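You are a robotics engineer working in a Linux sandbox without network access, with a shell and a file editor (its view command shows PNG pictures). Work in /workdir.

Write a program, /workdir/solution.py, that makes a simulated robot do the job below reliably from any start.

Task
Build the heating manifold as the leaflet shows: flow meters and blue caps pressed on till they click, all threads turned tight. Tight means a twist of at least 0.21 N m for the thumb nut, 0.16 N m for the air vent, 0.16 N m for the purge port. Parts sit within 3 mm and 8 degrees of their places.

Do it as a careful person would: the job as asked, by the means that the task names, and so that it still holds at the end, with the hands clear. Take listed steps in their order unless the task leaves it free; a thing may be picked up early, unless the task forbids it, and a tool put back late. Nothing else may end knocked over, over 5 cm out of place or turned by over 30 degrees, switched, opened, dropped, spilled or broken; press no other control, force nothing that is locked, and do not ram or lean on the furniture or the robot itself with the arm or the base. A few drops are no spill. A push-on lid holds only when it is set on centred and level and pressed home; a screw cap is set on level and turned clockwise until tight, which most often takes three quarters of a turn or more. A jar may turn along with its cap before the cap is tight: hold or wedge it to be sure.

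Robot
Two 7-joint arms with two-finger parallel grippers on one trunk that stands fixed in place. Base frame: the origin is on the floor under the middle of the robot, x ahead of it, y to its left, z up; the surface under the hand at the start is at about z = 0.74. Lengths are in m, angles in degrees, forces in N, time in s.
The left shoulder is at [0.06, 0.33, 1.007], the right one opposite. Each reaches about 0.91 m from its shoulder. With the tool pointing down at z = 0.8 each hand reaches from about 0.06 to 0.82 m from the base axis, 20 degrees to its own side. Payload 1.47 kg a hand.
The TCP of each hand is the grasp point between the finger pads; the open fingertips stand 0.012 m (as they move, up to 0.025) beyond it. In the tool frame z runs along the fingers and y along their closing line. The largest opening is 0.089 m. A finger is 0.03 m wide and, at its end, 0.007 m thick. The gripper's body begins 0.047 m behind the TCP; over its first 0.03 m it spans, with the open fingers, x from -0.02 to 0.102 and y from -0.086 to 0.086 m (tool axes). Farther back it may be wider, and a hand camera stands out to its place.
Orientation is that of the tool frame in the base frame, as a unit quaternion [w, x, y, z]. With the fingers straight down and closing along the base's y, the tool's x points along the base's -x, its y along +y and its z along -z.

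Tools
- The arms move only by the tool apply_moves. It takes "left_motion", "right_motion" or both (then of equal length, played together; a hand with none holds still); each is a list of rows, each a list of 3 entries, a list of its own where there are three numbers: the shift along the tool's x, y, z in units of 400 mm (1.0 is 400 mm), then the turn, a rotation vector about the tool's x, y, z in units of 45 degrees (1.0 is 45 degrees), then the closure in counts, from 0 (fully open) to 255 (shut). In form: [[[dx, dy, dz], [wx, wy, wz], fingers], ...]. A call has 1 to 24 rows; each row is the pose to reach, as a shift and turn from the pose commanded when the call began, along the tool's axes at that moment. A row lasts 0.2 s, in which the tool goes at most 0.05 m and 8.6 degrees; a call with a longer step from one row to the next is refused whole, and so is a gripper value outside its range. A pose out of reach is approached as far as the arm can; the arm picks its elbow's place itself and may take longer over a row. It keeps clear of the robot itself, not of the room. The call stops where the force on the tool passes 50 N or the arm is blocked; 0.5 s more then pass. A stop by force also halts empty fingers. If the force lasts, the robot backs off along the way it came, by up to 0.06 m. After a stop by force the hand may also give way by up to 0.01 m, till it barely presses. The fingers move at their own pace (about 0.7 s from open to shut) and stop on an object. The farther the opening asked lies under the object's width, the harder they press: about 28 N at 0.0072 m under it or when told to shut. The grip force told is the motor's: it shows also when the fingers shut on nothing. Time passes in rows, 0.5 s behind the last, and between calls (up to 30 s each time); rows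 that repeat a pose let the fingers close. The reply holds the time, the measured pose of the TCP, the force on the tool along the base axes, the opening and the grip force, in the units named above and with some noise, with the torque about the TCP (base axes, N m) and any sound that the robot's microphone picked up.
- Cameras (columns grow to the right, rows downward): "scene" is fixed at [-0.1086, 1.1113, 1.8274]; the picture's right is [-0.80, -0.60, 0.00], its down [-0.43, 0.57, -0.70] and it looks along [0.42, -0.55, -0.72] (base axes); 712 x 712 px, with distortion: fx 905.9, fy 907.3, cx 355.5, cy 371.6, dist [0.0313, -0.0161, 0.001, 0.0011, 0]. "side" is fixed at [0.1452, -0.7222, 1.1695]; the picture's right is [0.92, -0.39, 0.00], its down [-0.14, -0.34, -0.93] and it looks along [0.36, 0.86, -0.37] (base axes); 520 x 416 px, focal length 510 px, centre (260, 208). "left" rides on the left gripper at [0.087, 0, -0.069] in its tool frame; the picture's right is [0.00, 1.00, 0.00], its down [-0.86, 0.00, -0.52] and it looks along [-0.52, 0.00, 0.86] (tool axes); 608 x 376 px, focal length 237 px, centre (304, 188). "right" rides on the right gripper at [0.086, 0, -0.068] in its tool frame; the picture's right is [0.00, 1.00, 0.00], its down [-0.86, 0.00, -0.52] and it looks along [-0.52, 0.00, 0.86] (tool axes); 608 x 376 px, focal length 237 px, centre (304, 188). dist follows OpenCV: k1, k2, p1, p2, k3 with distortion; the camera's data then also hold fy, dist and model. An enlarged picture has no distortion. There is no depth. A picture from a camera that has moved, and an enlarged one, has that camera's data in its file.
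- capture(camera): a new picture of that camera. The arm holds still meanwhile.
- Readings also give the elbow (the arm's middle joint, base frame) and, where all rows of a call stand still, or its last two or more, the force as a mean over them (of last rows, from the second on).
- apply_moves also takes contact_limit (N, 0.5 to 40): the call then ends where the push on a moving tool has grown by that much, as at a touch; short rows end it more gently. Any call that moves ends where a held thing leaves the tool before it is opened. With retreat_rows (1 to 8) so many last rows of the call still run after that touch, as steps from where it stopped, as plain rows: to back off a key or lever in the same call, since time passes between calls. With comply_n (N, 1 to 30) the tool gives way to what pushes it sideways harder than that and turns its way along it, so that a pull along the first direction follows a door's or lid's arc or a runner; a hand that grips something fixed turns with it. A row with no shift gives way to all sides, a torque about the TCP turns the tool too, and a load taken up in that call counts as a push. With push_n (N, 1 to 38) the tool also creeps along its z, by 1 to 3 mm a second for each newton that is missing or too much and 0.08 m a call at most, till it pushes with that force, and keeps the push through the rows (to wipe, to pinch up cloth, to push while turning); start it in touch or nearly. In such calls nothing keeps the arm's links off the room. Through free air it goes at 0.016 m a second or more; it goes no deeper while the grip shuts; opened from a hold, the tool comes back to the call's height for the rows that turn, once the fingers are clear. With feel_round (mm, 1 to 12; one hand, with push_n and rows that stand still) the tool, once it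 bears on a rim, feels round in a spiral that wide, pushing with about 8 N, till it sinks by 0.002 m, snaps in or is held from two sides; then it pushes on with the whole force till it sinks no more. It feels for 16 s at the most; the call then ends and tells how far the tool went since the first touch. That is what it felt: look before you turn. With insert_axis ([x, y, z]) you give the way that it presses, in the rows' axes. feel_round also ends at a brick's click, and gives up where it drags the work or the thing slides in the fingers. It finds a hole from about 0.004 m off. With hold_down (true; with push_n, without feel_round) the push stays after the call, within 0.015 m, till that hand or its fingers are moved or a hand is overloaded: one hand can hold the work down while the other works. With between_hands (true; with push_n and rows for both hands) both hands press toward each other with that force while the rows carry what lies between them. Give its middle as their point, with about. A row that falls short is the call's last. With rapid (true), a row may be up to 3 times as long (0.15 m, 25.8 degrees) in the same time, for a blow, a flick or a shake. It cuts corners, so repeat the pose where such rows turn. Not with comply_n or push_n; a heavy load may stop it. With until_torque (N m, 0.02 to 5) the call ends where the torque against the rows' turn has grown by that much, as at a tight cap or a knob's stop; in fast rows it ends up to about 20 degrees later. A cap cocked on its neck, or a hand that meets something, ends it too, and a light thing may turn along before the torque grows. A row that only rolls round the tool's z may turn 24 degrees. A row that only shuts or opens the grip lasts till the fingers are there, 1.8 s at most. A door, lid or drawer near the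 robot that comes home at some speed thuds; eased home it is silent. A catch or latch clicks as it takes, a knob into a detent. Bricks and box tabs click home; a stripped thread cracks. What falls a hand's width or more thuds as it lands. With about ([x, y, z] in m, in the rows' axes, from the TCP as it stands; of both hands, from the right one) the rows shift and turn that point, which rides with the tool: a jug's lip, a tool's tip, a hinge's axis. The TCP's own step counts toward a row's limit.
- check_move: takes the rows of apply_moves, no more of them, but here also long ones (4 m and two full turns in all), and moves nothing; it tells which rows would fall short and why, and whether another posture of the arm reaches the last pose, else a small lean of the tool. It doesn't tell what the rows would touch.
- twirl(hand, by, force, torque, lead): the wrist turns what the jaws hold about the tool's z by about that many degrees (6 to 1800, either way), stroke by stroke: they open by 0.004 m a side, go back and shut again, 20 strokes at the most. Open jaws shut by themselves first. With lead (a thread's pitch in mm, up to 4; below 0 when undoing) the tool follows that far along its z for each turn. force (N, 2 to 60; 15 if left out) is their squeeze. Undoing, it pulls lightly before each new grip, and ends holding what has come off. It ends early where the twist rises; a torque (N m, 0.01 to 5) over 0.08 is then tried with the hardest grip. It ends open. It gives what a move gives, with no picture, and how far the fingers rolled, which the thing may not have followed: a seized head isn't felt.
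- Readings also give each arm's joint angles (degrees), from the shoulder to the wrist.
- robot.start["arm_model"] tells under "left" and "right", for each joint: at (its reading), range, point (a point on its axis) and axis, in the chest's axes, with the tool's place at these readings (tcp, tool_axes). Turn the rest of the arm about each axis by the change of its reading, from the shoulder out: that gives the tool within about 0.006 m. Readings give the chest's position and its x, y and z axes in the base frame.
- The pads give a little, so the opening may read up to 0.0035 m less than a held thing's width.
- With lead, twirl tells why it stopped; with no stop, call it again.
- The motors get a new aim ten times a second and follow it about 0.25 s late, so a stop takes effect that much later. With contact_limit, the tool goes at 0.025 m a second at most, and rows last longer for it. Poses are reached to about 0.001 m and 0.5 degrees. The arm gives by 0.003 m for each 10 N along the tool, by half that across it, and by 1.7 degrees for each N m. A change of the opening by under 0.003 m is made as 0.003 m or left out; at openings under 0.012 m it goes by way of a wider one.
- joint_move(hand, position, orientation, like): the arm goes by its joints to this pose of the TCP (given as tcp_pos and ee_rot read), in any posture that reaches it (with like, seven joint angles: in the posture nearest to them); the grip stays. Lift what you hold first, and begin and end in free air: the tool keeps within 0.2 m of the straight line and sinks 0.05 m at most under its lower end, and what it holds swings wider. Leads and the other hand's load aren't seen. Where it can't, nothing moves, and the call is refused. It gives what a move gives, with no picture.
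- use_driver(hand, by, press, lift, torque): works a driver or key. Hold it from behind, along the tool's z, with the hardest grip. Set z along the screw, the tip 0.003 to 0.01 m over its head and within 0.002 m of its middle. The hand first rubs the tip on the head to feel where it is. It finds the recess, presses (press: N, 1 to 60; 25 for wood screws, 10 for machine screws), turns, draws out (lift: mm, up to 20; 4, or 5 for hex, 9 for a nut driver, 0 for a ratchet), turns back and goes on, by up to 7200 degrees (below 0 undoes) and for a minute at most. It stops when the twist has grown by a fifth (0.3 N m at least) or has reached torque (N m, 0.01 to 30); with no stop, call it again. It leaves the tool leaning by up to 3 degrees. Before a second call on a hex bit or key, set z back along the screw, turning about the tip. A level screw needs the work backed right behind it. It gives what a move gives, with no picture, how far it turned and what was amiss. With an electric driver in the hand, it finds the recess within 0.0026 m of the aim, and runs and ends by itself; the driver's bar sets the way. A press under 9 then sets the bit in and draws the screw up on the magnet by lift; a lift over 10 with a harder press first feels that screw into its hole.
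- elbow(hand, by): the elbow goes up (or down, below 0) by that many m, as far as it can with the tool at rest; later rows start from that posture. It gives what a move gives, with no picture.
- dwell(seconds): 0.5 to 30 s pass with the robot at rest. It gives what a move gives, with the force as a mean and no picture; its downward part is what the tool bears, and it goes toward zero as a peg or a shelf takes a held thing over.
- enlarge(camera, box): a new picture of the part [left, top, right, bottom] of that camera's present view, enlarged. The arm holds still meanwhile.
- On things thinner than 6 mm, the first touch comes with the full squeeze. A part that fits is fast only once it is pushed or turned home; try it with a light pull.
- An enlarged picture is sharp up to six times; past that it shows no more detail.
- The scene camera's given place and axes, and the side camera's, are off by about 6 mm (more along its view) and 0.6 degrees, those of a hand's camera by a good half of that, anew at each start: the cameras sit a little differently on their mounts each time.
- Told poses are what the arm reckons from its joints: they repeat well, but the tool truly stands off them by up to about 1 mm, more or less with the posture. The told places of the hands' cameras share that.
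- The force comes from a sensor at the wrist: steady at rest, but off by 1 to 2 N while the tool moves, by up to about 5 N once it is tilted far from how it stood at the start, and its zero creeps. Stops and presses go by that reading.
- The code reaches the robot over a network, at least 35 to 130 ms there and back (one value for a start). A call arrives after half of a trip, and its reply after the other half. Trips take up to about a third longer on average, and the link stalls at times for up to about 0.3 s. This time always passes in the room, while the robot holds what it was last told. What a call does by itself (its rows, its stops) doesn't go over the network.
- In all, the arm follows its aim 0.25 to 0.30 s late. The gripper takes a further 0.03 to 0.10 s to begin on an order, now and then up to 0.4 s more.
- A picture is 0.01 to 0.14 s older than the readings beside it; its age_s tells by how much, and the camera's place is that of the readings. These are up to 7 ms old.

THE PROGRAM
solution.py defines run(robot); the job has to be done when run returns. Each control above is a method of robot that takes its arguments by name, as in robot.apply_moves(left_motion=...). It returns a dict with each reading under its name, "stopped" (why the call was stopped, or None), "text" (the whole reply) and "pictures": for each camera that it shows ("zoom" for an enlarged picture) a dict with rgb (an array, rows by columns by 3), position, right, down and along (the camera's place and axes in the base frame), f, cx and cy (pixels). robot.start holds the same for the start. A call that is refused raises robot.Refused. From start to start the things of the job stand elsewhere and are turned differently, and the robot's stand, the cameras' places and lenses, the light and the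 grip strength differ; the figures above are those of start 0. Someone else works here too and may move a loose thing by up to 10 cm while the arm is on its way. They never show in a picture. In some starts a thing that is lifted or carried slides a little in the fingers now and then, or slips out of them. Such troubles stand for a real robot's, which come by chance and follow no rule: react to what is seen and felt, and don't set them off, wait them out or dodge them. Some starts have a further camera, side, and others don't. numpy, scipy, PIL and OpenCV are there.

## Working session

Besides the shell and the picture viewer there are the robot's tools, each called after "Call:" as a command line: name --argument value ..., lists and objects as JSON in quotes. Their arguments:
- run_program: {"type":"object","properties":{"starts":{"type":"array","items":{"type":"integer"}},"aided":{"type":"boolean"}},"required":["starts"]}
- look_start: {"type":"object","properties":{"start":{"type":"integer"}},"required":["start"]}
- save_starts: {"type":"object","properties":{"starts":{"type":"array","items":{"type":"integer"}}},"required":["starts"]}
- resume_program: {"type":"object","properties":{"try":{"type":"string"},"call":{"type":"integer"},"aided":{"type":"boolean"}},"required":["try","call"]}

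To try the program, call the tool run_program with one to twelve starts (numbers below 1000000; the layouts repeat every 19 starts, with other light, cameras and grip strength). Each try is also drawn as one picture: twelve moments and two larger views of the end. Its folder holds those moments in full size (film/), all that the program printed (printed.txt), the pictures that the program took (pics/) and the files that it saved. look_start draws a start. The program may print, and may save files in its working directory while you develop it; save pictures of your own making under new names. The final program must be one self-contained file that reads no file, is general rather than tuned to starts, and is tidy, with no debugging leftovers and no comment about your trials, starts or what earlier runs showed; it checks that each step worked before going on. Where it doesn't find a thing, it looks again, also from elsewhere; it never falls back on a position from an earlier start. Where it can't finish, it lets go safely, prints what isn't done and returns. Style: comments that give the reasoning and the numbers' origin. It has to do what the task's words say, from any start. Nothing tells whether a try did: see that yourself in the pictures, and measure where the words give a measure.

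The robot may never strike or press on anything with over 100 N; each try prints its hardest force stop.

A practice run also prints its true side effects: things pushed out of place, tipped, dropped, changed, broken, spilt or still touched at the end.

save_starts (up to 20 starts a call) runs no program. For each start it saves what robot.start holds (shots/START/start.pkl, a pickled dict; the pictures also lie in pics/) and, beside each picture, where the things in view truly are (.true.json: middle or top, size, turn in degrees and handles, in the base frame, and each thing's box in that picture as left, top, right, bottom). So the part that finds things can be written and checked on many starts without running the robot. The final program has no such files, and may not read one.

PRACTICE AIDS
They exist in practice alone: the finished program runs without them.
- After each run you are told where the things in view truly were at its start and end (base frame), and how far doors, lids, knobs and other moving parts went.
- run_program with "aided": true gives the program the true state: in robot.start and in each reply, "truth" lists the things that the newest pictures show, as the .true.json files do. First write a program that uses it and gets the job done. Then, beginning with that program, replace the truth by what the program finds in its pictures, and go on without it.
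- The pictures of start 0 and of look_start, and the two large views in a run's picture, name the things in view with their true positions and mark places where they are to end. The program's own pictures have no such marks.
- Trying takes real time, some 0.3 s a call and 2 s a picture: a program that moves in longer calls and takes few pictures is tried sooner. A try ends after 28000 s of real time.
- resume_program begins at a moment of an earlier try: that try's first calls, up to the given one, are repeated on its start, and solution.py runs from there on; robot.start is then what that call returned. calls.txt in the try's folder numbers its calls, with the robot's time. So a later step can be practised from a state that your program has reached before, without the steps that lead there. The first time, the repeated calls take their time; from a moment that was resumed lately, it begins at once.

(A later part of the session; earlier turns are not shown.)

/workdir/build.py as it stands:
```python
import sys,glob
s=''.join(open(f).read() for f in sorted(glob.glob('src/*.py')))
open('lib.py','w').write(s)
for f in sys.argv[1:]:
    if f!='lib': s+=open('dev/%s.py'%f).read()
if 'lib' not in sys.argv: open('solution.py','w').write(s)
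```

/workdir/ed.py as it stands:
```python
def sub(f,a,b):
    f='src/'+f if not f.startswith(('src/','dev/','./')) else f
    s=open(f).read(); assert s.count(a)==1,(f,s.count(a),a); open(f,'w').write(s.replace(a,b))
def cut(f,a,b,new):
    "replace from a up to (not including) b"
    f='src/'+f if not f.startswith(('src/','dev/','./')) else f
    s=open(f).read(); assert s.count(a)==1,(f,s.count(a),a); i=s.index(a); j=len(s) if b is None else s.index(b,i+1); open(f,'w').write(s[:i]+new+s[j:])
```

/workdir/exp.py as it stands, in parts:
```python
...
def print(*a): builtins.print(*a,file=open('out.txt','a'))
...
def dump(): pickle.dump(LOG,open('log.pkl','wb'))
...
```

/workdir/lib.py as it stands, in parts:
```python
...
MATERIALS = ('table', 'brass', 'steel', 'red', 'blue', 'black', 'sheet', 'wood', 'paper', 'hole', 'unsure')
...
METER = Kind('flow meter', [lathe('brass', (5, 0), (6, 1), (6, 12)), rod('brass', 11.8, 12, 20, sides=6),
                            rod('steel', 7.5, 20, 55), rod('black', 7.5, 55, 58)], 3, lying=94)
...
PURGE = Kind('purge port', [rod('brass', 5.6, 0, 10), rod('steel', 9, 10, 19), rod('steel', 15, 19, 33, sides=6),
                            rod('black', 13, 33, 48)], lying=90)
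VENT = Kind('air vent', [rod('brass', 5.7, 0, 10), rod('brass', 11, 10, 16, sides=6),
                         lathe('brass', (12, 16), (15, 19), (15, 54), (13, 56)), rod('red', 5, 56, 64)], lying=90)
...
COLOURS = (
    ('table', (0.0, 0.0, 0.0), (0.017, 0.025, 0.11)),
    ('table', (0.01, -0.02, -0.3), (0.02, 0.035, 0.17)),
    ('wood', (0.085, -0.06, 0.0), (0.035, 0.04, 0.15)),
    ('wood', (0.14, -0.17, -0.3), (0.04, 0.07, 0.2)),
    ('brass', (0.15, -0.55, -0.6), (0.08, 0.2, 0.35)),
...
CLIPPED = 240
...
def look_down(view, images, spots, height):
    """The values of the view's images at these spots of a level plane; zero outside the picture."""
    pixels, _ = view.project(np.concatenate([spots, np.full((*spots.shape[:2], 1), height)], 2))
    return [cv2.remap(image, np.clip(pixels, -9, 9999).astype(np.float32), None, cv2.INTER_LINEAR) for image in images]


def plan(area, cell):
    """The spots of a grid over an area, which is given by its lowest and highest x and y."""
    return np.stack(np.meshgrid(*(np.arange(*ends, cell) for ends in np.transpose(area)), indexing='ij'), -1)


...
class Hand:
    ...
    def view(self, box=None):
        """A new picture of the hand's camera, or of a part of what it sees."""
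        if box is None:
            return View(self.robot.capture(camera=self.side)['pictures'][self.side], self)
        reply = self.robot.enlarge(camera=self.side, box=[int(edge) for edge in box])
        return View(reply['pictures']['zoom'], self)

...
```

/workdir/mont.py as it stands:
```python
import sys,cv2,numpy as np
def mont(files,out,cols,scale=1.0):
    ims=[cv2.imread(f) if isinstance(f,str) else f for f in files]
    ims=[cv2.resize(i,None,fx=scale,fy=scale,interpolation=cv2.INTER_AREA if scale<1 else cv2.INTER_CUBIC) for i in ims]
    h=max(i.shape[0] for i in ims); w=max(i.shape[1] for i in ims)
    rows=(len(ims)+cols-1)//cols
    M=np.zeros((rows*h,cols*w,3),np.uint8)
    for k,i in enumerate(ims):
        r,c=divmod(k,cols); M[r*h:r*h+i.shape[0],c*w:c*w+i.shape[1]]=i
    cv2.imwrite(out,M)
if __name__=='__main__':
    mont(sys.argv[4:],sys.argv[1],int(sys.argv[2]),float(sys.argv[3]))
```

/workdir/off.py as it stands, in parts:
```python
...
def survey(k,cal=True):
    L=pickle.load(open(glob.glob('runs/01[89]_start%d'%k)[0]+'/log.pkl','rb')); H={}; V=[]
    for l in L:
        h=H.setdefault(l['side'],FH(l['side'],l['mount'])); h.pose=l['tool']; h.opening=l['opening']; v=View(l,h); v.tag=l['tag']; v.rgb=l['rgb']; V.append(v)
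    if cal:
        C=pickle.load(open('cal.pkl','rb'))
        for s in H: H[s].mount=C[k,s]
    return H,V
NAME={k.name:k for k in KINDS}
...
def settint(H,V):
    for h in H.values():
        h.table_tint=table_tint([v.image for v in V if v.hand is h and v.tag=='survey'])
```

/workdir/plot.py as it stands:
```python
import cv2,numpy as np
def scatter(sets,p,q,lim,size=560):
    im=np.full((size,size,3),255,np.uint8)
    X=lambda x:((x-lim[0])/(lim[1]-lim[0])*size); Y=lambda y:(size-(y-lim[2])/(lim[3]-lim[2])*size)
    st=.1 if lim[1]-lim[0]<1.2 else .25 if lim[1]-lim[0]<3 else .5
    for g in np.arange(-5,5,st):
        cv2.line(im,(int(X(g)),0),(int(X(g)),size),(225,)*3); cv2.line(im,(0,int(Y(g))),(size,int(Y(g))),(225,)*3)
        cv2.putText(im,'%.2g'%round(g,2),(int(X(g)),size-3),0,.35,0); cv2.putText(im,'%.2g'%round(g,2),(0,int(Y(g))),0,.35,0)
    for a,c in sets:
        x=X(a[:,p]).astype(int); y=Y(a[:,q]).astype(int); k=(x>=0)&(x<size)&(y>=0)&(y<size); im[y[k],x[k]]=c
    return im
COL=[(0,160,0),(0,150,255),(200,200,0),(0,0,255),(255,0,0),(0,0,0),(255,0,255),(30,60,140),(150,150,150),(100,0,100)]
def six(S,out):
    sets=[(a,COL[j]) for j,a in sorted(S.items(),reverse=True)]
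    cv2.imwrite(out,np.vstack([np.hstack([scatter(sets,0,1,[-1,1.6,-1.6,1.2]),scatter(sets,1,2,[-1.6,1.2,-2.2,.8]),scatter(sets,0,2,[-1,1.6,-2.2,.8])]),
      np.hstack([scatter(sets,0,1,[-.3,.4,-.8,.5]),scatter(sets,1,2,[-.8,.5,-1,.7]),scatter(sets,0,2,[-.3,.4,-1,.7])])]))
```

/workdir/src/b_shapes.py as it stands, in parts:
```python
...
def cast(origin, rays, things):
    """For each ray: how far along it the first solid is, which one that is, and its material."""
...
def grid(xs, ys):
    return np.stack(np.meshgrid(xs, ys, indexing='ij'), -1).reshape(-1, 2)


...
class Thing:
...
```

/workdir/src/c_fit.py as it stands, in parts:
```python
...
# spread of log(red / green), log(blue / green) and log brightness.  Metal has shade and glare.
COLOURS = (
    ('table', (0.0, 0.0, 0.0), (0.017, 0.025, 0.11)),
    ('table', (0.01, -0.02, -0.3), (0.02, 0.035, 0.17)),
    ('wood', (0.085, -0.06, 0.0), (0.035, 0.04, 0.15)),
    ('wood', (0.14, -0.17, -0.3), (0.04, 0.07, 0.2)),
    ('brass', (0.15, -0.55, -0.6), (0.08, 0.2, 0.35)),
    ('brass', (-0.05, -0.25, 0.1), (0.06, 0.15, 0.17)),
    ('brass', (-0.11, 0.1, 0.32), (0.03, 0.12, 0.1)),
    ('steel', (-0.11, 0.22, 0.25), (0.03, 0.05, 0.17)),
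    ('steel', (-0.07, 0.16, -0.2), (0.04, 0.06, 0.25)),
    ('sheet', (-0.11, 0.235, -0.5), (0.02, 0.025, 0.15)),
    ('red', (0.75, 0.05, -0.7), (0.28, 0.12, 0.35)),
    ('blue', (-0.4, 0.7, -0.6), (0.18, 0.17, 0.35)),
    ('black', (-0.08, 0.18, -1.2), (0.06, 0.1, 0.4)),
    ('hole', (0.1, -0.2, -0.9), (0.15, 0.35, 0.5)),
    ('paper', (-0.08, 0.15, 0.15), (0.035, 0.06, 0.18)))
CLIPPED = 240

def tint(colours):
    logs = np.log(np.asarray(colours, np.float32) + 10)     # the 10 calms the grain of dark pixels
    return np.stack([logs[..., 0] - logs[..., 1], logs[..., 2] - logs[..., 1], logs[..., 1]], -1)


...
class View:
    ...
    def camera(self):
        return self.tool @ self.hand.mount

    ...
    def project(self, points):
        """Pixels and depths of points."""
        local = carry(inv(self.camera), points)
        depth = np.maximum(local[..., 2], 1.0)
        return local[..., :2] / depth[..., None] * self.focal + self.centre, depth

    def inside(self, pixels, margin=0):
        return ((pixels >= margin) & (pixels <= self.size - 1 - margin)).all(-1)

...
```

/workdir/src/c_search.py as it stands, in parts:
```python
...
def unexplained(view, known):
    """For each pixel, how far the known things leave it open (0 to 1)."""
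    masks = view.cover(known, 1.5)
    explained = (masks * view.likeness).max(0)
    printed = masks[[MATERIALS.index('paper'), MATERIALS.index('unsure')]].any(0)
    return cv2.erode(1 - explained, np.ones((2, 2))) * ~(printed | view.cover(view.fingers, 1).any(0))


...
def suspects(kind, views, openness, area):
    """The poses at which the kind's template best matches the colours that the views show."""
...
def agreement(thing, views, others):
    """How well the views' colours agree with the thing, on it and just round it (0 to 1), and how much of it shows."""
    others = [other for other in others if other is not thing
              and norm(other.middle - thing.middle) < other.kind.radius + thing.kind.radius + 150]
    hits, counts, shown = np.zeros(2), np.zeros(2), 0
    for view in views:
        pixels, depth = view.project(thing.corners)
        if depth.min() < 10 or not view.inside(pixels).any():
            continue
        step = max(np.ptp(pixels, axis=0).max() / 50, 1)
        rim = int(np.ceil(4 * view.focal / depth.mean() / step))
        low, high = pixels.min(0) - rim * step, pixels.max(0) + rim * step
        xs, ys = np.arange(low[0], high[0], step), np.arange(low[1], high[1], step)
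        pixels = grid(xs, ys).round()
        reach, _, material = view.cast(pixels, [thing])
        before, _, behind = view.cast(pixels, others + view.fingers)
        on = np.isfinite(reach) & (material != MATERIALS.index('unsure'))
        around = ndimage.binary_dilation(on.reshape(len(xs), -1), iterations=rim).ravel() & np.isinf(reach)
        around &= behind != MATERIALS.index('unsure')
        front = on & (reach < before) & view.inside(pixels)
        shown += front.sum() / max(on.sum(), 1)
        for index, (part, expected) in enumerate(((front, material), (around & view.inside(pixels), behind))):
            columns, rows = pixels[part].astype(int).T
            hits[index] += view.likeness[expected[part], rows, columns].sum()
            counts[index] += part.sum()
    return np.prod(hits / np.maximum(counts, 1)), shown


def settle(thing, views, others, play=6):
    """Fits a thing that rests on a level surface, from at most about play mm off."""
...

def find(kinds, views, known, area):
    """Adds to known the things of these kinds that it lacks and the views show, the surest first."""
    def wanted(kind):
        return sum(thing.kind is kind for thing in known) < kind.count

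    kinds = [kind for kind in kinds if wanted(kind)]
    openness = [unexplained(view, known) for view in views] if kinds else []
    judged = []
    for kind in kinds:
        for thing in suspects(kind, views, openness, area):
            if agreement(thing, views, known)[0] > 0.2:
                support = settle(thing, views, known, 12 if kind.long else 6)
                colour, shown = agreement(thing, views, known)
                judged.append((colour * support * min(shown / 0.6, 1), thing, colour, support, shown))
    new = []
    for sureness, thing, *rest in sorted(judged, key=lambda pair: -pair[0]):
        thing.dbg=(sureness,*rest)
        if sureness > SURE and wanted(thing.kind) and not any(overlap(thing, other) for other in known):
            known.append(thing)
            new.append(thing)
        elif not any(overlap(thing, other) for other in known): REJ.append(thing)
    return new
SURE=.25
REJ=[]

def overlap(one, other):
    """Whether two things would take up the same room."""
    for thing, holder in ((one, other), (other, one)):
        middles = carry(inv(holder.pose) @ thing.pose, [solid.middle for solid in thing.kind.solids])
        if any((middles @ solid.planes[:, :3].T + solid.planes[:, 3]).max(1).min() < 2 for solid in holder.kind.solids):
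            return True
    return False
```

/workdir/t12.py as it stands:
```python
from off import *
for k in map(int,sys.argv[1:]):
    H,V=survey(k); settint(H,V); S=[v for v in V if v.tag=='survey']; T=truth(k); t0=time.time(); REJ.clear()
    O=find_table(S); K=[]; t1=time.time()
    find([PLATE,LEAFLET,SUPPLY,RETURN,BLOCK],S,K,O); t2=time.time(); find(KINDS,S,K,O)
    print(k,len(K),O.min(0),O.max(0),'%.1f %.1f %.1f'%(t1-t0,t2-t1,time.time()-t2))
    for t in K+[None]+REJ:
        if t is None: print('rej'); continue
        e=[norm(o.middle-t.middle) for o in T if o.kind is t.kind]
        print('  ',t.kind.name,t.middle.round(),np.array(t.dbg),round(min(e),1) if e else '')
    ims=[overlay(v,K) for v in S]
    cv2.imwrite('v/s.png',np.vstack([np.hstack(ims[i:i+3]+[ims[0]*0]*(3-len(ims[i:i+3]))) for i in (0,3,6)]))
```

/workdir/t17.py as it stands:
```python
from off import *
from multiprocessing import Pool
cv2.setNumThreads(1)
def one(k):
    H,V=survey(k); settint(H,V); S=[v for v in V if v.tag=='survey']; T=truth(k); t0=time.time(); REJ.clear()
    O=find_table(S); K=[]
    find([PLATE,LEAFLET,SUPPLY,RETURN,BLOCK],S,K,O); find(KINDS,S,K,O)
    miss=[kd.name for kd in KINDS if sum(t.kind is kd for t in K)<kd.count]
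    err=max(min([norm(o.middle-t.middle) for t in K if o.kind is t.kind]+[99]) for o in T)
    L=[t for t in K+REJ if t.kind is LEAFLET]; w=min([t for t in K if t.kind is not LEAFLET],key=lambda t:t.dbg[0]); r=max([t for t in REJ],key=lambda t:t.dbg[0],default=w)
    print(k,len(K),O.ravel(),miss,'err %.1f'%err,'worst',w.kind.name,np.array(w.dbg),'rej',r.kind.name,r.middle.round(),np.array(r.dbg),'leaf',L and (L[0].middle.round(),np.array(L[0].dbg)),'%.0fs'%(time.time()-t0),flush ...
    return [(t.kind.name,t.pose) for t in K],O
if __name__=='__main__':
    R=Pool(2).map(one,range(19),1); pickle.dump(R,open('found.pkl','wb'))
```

```bash
cd /workdir && cat > t18.py <<'E'
from off import *
from plot import six
R=pickle.load(open('found.pkl','rb')); S={m:[] for m in range(10)}; rng=np.random.default_rng(0)
for k in range(19):
    H,V=survey(k); settint(H,V); K=[Thing(NAME[n],p) for n,p in R[k][0]]; O=R[k][1]
    for v in V:
        if v.tag not in('survey','start'): continue
        px=grid(np.arange(0,608,2),np.arange(0,376,2)).astype(float)
        r,_,m=v.cast(px,K+v.fingers); rf,_,_=v.cast(px,v.fingers); m=m.reshape(304,188).T.astype(np.uint8); rf=cv2.dilate(np.isfinite(rf).reshape(304,188).T.astype(np.uint8),np.ones((9,9)))>0
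        cam=v.camera; ray=np.c_[(px-v.centre)/v.focal,np.ones(len(px))]@cam[:3,:3].T; X=cam[:3,3]-ray*(cam[2,3]/ray[:,2])[:,None]
        on=((X[:,0]>340)&(X[:,0]<630)&(X[:,1]>O[0,1])&(X[:,1]<O[1,1])).reshape(304,188).T
        tints=tint(v.image)-np.float32(v.hand.table_tint); cl=v.image[...,0]>CLIPPED; some=tints[::4,::4]
        table=(norm(some[...,:2],axis=2)<0.04)|(cl[::4,::4]&(abs(some[...,1])<0.03)); tints[...,2]-=np.median(some[table,2])
        f=np.dstack([tints,cl])[::2,::2]
        near=cv2.dilate((m>0).astype(np.uint8),np.ones((9,9)))>0
        for j in S:
            e=(cv2.erode((m==j).astype(np.uint8),np.ones((2,2) if j else (3,3)))>0)&~rf
            for mask in ([e&on&near,e&on] if j==0 else [e]):
                a=f[mask]
                if len(a): S[j].append(a[rng.integers(len(a),size=min(len(a),60))])
S={j:np.vstack(a) for j,a in S.items()}; pickle.dump(S,open('S.pkl','wb'))
six({j:a[a[:,3]==0] for j,a in S.items()},'v/c.png')
E
python3 t18.py; cat > t19.py <<'E'
from off import *
S=pickle.load(open('S.pkl','rb'))
for j,X in S.items():
    P=[(np.array(m),np.array(s)) for n,m,s in COLOURS if n==MATERIALS[j]]; w=np.ones(len(P))/len(P); cl=X[:,3]>0; X=X[:,:3]
    for it in range(30):
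        L=[];Q=[];G=[]
        for (m,s),ww in zip(P,w):
            g=(X-m)/s; g[:,0]*=~cl|(g[:,0]>0); q=(g**2).sum(1); Q.append(q); G.append(g); L.append(ww*(1+q/10)**-6.5/s.prod())
        L=np.array(L); r=L/(L.sum(0)+.02); w=r.mean(1)
        for i in range(len(P)):
            u=r[i]*13/(10+Q[i]); U=np.c_[u*~cl,u,u]
            if j==1 and i==2 or j==2 and i==0 or j==8: U[:,0]=u
            m=(U*X).sum(0)/U.sum(0); P[i]=(m,np.sqrt((U*(X-m)**2).sum(0)/U.sum(0)))
    for (m,s),ww in zip(P,w): print(MATERIALS[j],m,s.round(3).tolist(),round(ww,2),len(X),round(cl.mean(),2))
E
python3 t19.py
```

```text
table [-0.01  0.01  0.01] [0.006, 0.012, 0.076] 0.7 22800 0.05
table [ 0.   -0.   -0.23] [0.009, 0.016, 0.152] 0.29 22800 0.05
brass [ 0.21 -0.62 -0.54] [0.039, 0.143, 0.146] 0.39 11400 0.13
brass [ 0.1  -0.39 -0.17] [0.044, 0.144, 0.198] 0.4 11400 0.13
brass [-0.09  0.01  0.24] [0.039, 0.152, 0.108] 0.2 11400 0.13
steel [-0.12  0.25  0.28] [0.023, 0.03, 0.082] 0.47 11400 0.32
steel [-0.07  0.17 -0.19] [0.034, 0.063, 0.313] 0.52 11400 0.32
red [ 0.75  0.05 -1.  ] [0.229, 0.082, 0.313] 0.99 8426 0.03
blue [-0.39  0.72 -0.72] [0.119, 0.101, 0.295] 0.98 10387 0.0
black [-0.04  0.15 -0.99] [0.036, 0.08, 0.273] 1.0 3690 0.0
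sheet [-0.1   0.24 -0.52] [0.009, 0.012, 0.114] 0.94 10406 0.0
wood [ 0.1  -0.05  0.01] [0.02, 0.03, 0.094] 0.84 11192 0.24
wood [ 0.17 -0.17 -0.59] [0.029, 0.039, 0.312] 0.16 11192 0.24
paper [-0.08  0.18  0.09] [0.043, 0.035, 0.28] 0.94 3508 0.25
hole [ 0.12 -0.2  -0.75] [0.109, 0.273, 0.434] 0.99 10693 0.03
```

View /workdir/v/c.png

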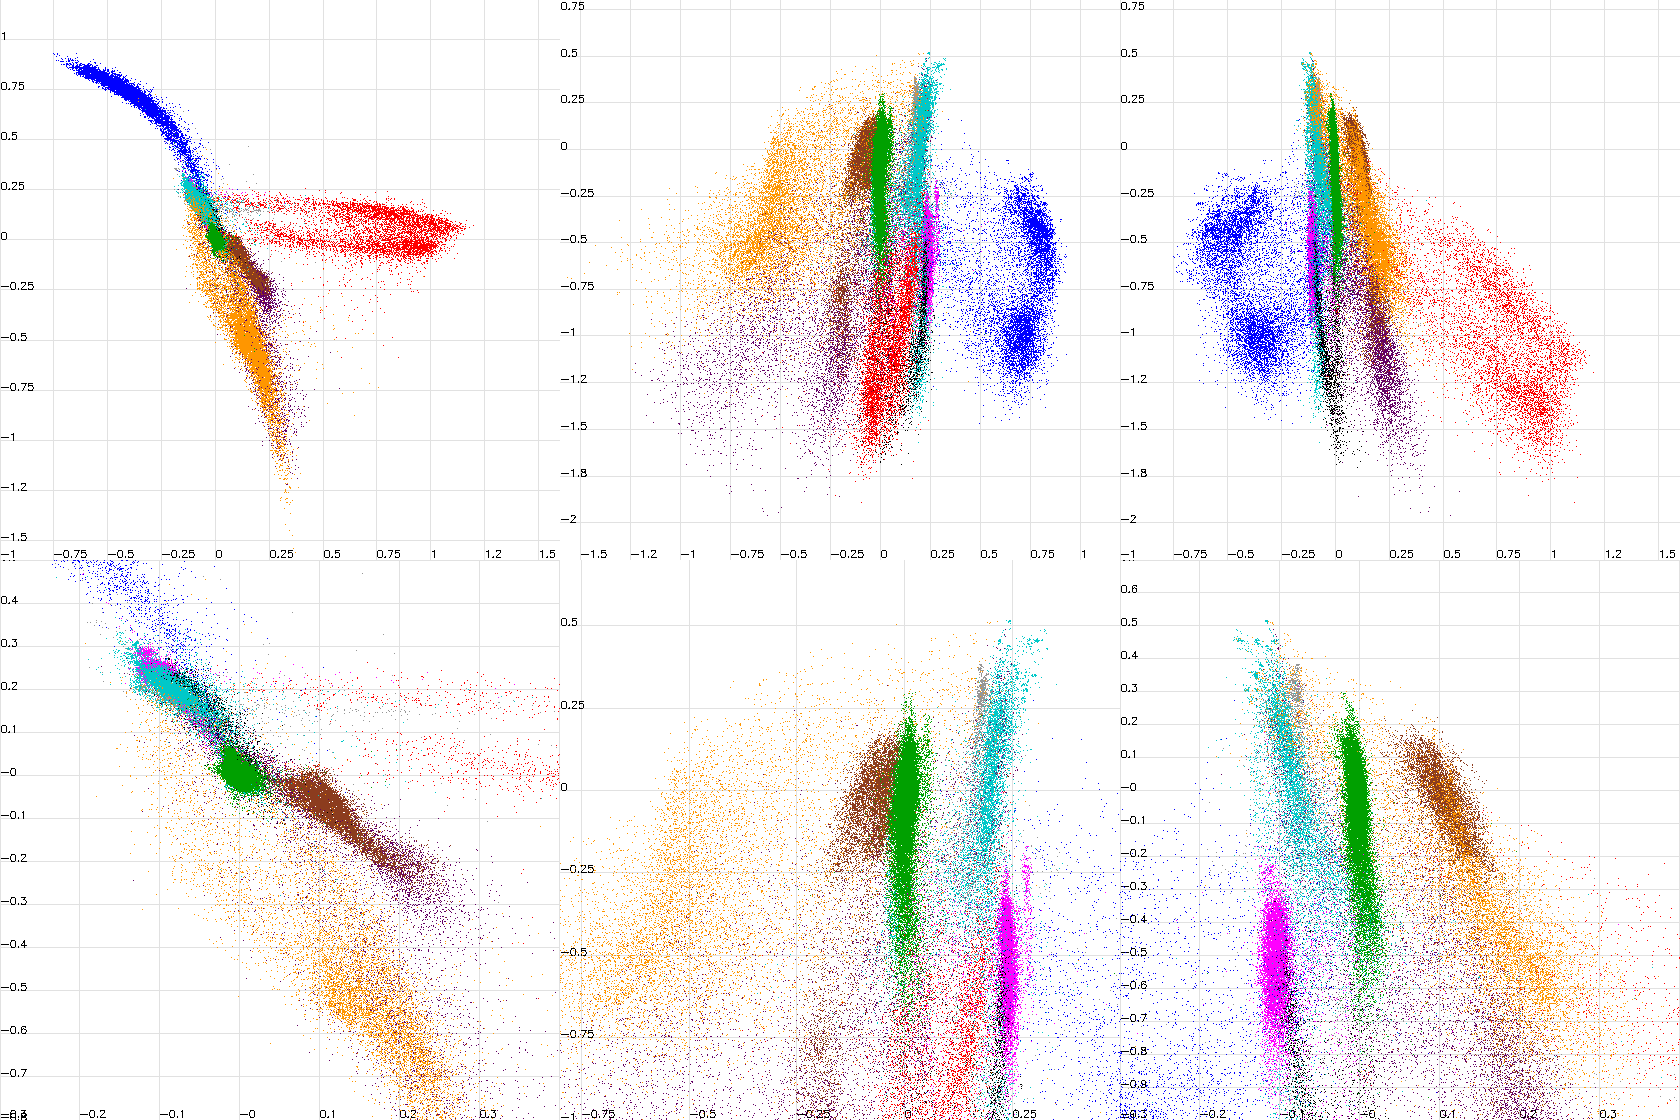

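```bash
cd /workdir && python3 - <<'E'
from ed import *
cut('c_fit.py',"COLOURS = (","CLIPPED",'''COLOURS = (
    ('table', (-0.005, 0.005, 0.0), (0.014, 0.022, 0.11)),
    ('table', (0.005, -0.005, -0.3), (0.016, 0.028, 0.17)),
    ('wood', (0.095, -0.05, 0.0), (0.028, 0.04, 0.13)),
    ('wood', (0.16, -0.16, -0.5), (0.035, 0.05, 0.3)),
    ('brass', (0.2, -0.62, -0.6), (0.055, 0.18, 0.25)),
    ('brass', (0.07, -0.39, -0.12), (0.06, 0.15, 0.2)),
    ('brass', (-0.1, 0.02, 0.27), (0.035, 0.15, 0.11)),
    ('steel', (-0.115, 0.25, 0.28), (0.027, 0.04, 0.12)),
    ('steel', (-0.08, 0.18, -0.2), (0.035, 0.055, 0.3)),
    ('sheet', (-0.105, 0.245, -0.52), (0.018, 0.028, 0.16)),
    ('red', (0.75, 0.05, -1.0), (0.25, 0.1, 0.35)),
    ('blue', (-0.39, 0.72, -0.72), (0.14, 0.13, 0.33)),
    ('black', (-0.06, 0.17, -1.15), (0.045, 0.08, 0.35)),
    ('hole', (0.13, -0.25, -0.9), (0.11, 0.28, 0.43)),
    ('paper', (-0.085, 0.18, 0.09), (0.035, 0.04, 0.26)))
''')
sub('c_search.py','''        around = ndimage.binary_dilation(on.reshape(len(xs), -1), iterations=rim).ravel() & np.isinf(reach)
        around &= behind != MATERIALS.index('unsure')
''','''        apart = ndimage.distance_transform_edt(np.isinf(reach).reshape(len(xs), -1)).ravel()
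        around = (apart > rim / 3) & (apart <= rim) & (behind != MATERIALS.index('unsure'))
''')
sub('c_search.py',"rim = int(np.ceil(4 * view.focal / depth.mean() / step))","rim = np.ceil(max(6 * view.focal / depth.mean(), 5) / step)")
cut('c_search.py','def find(kinds','SURE=','''def find(kinds, views, known, area):
    """Adds to known the things of these kinds that it lacks and the views show, the surest first.

    What is found explains its pixels away, so a further round may bring out more.
    """
    def wanted(kind):
        return sum(thing.kind is kind for thing in known) < kind.count

    kinds = [kind for kind in kinds if wanted(kind)]
    openness = [unexplained(view, known) for view in views] if kinds else []
    judged = []
    for kind in kinds:
        for thing in suspects(kind, views, openness, area):
            if agreement(thing, views, known)[0] > 0.15:
                support = settle(thing, views, known, 12 if kind.long else 6)
                colour, shown = agreement(thing, views, known)
                judged.append((colour * support * min(shown / min(0.6, 40 / kind.radius), 1), thing, colour, support, shown))
    new = []
    for sureness, thing, *rest in sorted(judged, key=lambda pair: -pair[0]):
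        thing.dbg=(sureness,*rest)
        if sureness > SURE and wanted(thing.kind) and not any(overlap(thing, other) for other in known):
            known.append(thing)
            new.append(thing)
        elif not any(overlap(thing, other) for other in known): REJ.append(thing)
    return new + find(kinds, views, known, area) if new else []
''')
E
OMP_NUM_THREADS=1 python3 t17.py
```

```text
1 24 [ 180. -390.  870.  780.] [] err 2.2 worst return bar [0.45 0.68 0.67 3.26] rej air vent [185. 772.  15.] [0.26 0.47 0.54 0.96] leaf (array([658., 197., 129.]), array([0.29, 0.43, 0.68, 0.69])) 8s
0 24 [ 180. -340.  875.  830.] [] err 2.5 worst return bar [0.48 0.68 0.7  3.45] rej clamp strap [317. 283.   5.] [0.3  0.64 0.47 3.  ] leaf (array([701., 281., 129.]), array([0.41, 0.64, 0.65, 0.48])) 9s
2 24 [ 180. -490.  865.  680.] [] err 2.3 worst supply bar [0.46 0.64 0.72 2.91] rej valve insert [ 782. -484.   14.] [0.15 0.41 0.36 1.  ] leaf (array([726.,  55., 129.]), array([0.38, 0.56, 0.67, 0.42])) 8s
3 24 [ 180. -440.  870.  730.] [] err 2.0 worst flow meter [0.37 0.65 0.57 2.57] rej valve insert [864. 476.  14.] [0.31 0.79 0.39 2.  ] leaf (array([664., 137., 129.]), array([0.54, 0.7 , 0.77, 0.7 ])) 9s
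4 24 [ 180. -390.  865.  780.] [] err 2.3 worst supply bar [0.51 0.69 0.75 1.99] rej clamp strap [763. 306.   5.] [0.23 0.4  0.58 2.31] leaf (array([753., 167., 129.]), array([0.34, 0.51, 0.67, 0.32])) 8s
5 24 [ 180. -340.  870.  830.] [] err 2.7 worst supply bar [0.46 0.67 0.69 2.24] rej clamp strap [709.   5.   5.] [0.27 0.37 0.73 0.79] leaf (array([711., 155., 129.]), array([0.31, 0.48, 0.63, 0.45])) 8s
6 24 [ 180. -390.  865.  780.] [] err 3.3 worst return bar [0.47 0.68 0.7  3.32] rej valve insert [240. 731.  14.] [0.22 0.44 0.49 1.  ] leaf (array([716., 272., 129.]), array([0.41, 0.54, 0.76, 0.39])) 8s
7 24 [ 180. -340.  870.  830.] [] err 2.4 worst return bar [0.47 0.72 0.65 3.47] rej valve insert [865. 571.  14.] [0.26 0.76 0.34 2.  ] leaf (array([661., 215., 129.]), array([0.42, 0.65, 0.65, 0.67])) 8s
8 24 [ 180. -340.  865.  830.] [] err 1.9 worst return bar [0.43 0.64 0.67 3.59] rej air vent [185. 811.  15.] [0.19 0.4  0.46 1.  ] leaf (array([673., 223., 129.]), array([0.42, 0.62, 0.69, 0.65])) 7s
9 24 [ 180. -340.  870.  830.] [] err 2.4 worst return bar [0.45 0.67 0.68 3.45] rej thumb nut [332. 684.   7.] [0.25 0.55 0.46 1.  ] leaf (array([801., 358., 129.]), array([0.33, 0.51, 0.64, 0.18])) 8s
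10 23 [ 180. -440.  875.  730.] ['purge port'] err 3.1 worst clamp strap [0.4  0.73 0.54 2.66] rej purge port [291.  44.  13.] [0.23 0.51 0.45 2.9 ] leaf (array([710., 186., 129.]), array([0.39, 0.63, 0.62, 0.5 ])) 10s
11 24 [ 180. -340.  865.  830.] [] err 2.1 worst air vent [0.45 0.68 0.67 1.48] rej clamp strap [345.  58.   5.] [0.3  0.52 0.58 1.76] leaf (array([714., 286., 129.]), array([0.45, 0.61, 0.75, 0.4 ])) 8s
12 23 [ 180. -340.  870.  830.] ['leaflet'] err 2.8 worst return bar [0.44 0.65 0.67 3.48] rej thumb nut [333. 689.   7.] [0.25 0.56 0.45 1.  ] leaf [] 8s
13 23 [ 180. -290.  870.  880.] ['leaflet'] err 2.2 worst supply bar [0.47 0.66 0.72 2.25] rej leaflet [775. 243. 129.] [0.23 0.33 0.69 0.24] leaf (array([775., 243., 129.]), array([0.23, 0.33, 0.69, 0.24])) 9s
14 24 [ 180. -290.  865.  880.] [] err 3.4 worst return bar [0.39 0.64 0.61 3.2 ] rej air vent [211. 804.  32.] [0.15 0.36 0.42 1.  ] leaf (array([638., 246., 129.]), array([0.33, 0.49, 0.68, 0.81])) 9s
15 24 [ 180. -290.  865.  880.] [] err 1.9 worst return bar [0.49 0.69 0.71 2.63] rej valve insert [731. 130.  14.] [0.26 0.48 0.55 2.  ] leaf (array([733., 337., 129.]), array([0.41, 0.56, 0.74, 0.37])) 8s
16 24 [ 180. -390.  865.  780.] [] err 2.9 worst return bar [0.45 0.68 0.66 3.3 ] rej air vent [285. 719.  15.] [0.21 0.51 0.41 1.  ] leaf (array([746.,  86., 129.]), array([0.41, 0.62, 0.65, 0.35])) 8s
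17 24 [ 180. -340.  855.  830.] [] err 2.9 worst air vent [0.39 0.58 0.67 1.  ] rej clamp strap [266. 421.   5.] [0.31 0.6  0.52 1.7 ] leaf (array([669., 245., 129.]), array([0.33, 0.56, 0.6 , 0.58])) 9s
18 23 [ 180. -340.  870.  830.] ['leaflet'] err 2.8 worst supply bar [0.48 0.67 0.72 2.34] rej leaflet [796. 242. 129.] [0.25 0.44 0.55 0.21] leaf (array([796., 242., 129.]), array([0.23, 0.42, 0.55, 0.21])) 9s
```

```bash
cd /workdir && sed -i "s/find(\[PLATE,LEAFLET,SUPPLY,RETURN,BLOCK\],S,K,O)/find([PLATE,LEAFLET,SUPPLY,RETURN,BLOCK],S+V[:2],K,O)/" t17.py && OMP_NUM_THREADS=1 python3 t17.py | sed 's/.*leaf (/leaf (/' ; python3 t12.py 10 | head -40
```

```text
leaf (array([700., 287., 129.]), array([0.47, 0.68, 0.69, 1.33])) 9s
leaf (array([658., 197., 129.]), array([0.31, 0.49, 0.64, 1.8 ])) 9s
leaf (array([724.,  58., 129.]), array([0.44, 0.63, 0.69, 1.23])) 9s
leaf (array([664., 137., 129.]), array([0.46, 0.62, 0.74, 1.45])) 9s
leaf (array([711., 155., 129.]), array([0.34, 0.5 , 0.68, 1.16])) 9s
leaf (array([748., 160., 129.]), array([0.53, 0.75, 0.71, 1.31])) 10s
leaf (array([716., 271., 129.]), array([0.48, 0.68, 0.71, 1.2 ])) 9s
leaf (array([661., 220., 129.]), array([0.35, 0.53, 0.65, 1.4 ])) 9s
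leaf (array([673., 223., 129.]), array([0.45, 0.65, 0.68, 1.83])) 9s
leaf (array([801., 358., 129.]), array([0.38, 0.58, 0.66, 0.54])) 9s
leaf (array([716., 277., 129.]), array([0.39, 0.62, 0.63, 0.9 ])) 9s
leaf (array([704., 185., 129.]), array([0.49, 0.75, 0.66, 1.48])) 10s
leaf (array([814., 301., 129.]), array([0.42, 0.58, 0.73, 0.65])) 8s
leaf (array([775., 243., 129.]), array([0.44, 0.63, 0.7 , 1.23])) 9s
leaf (array([732., 338., 129.]), array([0.48, 0.66, 0.73, 1.27])) 9s
leaf (array([639., 253., 129.]), array([0.3, 0.5, 0.6, 1.8])) 9s
leaf (array([750.,  82., 129.]), array([0.44, 0.68, 0.65, 1.35])) 9s
leaf (array([670., 246., 129.]), array([0.28, 0.44, 0.63, 1.45])) 9s
leaf (array([799., 220., 129.]), array([0.48, 0.62, 0.77, 0.85])) 9s
10 23 [ 180. -440.] [875. 730.] 1.1 2.6 5.7
   wooden block [ 435. -190.    9.] [0.69 0.87 0.79 2.45] 
   wooden block [433. 480.   9.] [0.66 0.82 0.81 2.44] 
   back plate [456. 157.  37.] [0.51 0.81 0.63 3.88] 1.9
   supply bar [458. 380.  24.] [0.5  0.68 0.74 2.21] 3.1
   return bar [504. -77.  24.] [0.41 0.66 0.63 3.19] 0.8
   leaflet [710. 186. 129.] [0.39 0.63 0.62 0.5 ] 
   lock ring [389. 593.   6.] [0.76 0.89 0.86 1.61] 2.6
   lock ring [624. 524.   6.] [0.71 0.85 0.83 2.  ] 2.4
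   flow meter [625. 621.  10.] [0.7  0.86 0.81 1.48] 204.7
   flow meter [283. 638.  10.] [0.67 0.84 0.8  1.17] 2.7
   thumb nut [648. 202.   7.] [0.65 0.87 0.76 3.  ] 1.7
   thumb nut [606. 108.   7.] [0.63 0.85 0.75 2.36] 1.5
   air vent [505. 553.  15.] [0.62 0.85 0.72 3.15] 
   lock ring [654. 349.   6.] [0.6  0.81 0.75 3.  ] 2.4
   valve insert [ 385. -303.   14.] [0.6  0.82 0.73 2.  ] 0.8
   valve cap [ 661. -228.   15.] [0.6  0.81 0.73 2.  ] 1.1
   clamp strap [308. 215.   5.] [0.59 0.85 0.7  2.78] 2.0
   valve insert [ 357. -260.   14.] [0.59 0.78 0.75 2.  ] 0.4
   flow meter [534. 437.  10.] [0.58 0.81 0.71 2.56] 2.1
   valve insert [ 286. -156.   14.] [0.57 0.75 0.75 2.  ] 0.4
   valve cap [ 449. -296.   16.] [0.51 0.78 0.66 3.78] 223.6
   valve cap [ 533. -258.   16.] [0.48 0.74 0.66 2.31] 132.8
   clamp strap [292.  76.   5.] [0.4  0.73 0.54 2.66] 0.9
rej
   air vent [226. 723.  15.] [0.23 0.4  0.56 1.  ] 
   clamp strap [293. 142.   5.] [0.18 0.46 0.38 2.32] 65.6
   thumb nut [231. 718.   7.] [0.15 0.37 0.41 1.  ] 665.1
   air vent [245. 710.  32.] [0.13 0.3  0.41 1.  ] 
   flow meter [880. 463.  29.] [0.12 0.49 0.24 0.97] 345.7
   purge port [ 201. -411.   24.] [0.1  0.28 0.36 1.12] 
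   air vent [863. 478.  32.] [0.08 0.51 0.16 1.7 ] 
   purge port [ 194. -277.   24.] [0.07 0.22 0.3  2.  ] 
   purge port [195.  74.  24.] [0.07 0.24 0.28 2.98] 
   air vent [855. 487.  15.] [0.07 0.46 0.14 2.  ] 
   flow meter [826. 725.  29.] [0.06 0.2  0.32 1.  ] 409.3
   flow meter [848. 725.  29.] [0.06 0.25 0.23 1.  ] 425.0
   flow meter [ 829. -438.   29.] [0.05 0.18 0.29 1.  ] 922.8
   air vent [ 774. -423.   32.] [0.05 0.27 0.17 1.  ] 
   flow meter [874. 498.  29.] [0.02 0.27 0.07 1.43] 343.8
```

View /workdir/v/s.png

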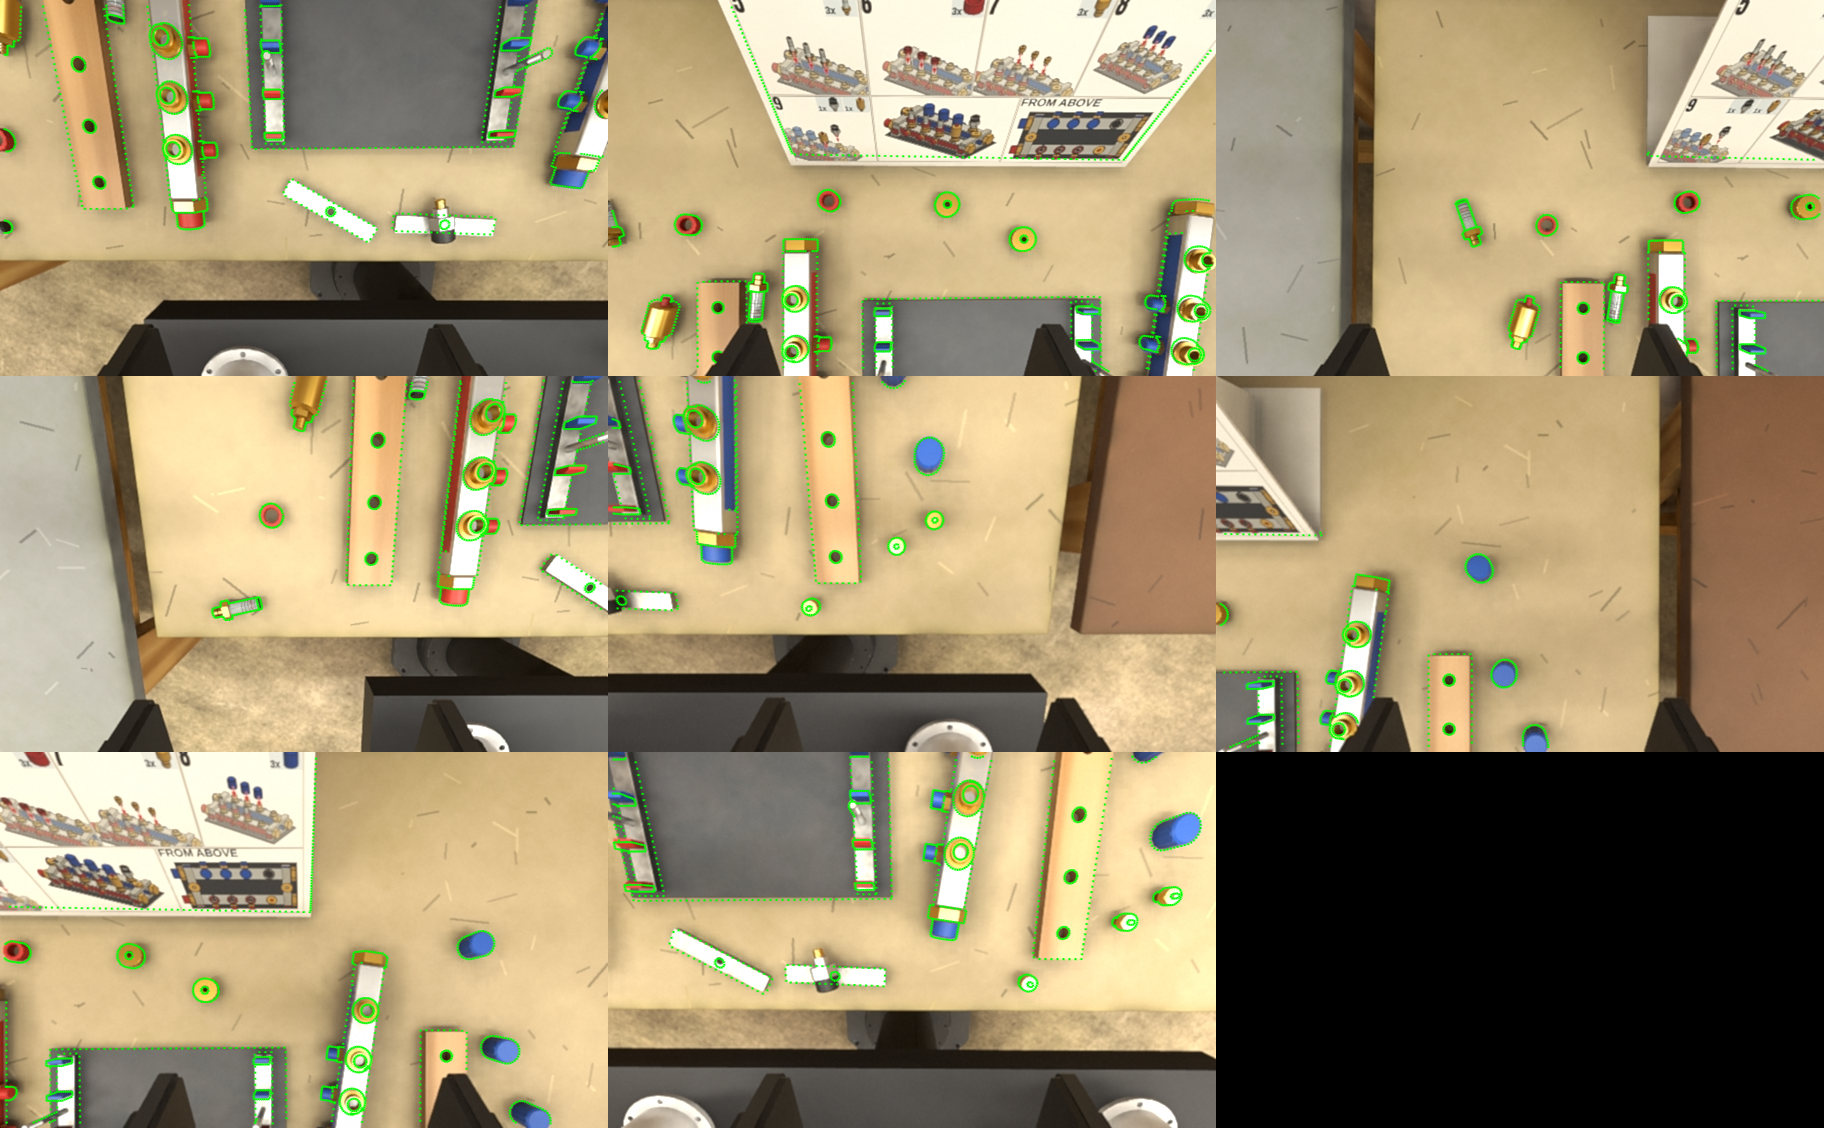

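```bash
cd /workdir && cat > t20.py <<'E'
from off import *
R=pickle.load(open('found.pkl','rb')); ims=[]
for k in range(19):
    H,V=survey(k); K=[Thing(NAME[n],p) for n,p in R[k][0]]; S=[v for v in V if v.tag=='survey']
    P=[t.middle for kd in(METER,VENT,PURGE) for t in K if t.kind is kd]
    if len(P)<5: P.append(np.array([292,76,20.]))
    for p in P:
        v=min([v for v in S if v.inside(v.project(p)[0],30) and not np.isfinite(v.cast(v.project(p)[0][None],v.fingers)[0][0])] or S,key=lambda v:norm(v.camera[:2,3]-p[:2]))
        sp=plan([p[:2]-90,p[:2]+90],1)[::-1,::-1]
        im=np.ascontiguousarray(look_down(v,[v.rgb],sp,10)[0][:,:,::-1]); cv2.putText(im,'%d: %d,%d'%(k,p[0],p[1]),(2,12),0,.45,(255,0,0)); ims.append(im)
mont(ims,'v/a.png',10)
E
python3 t20.py
```

```text
(no output)
```

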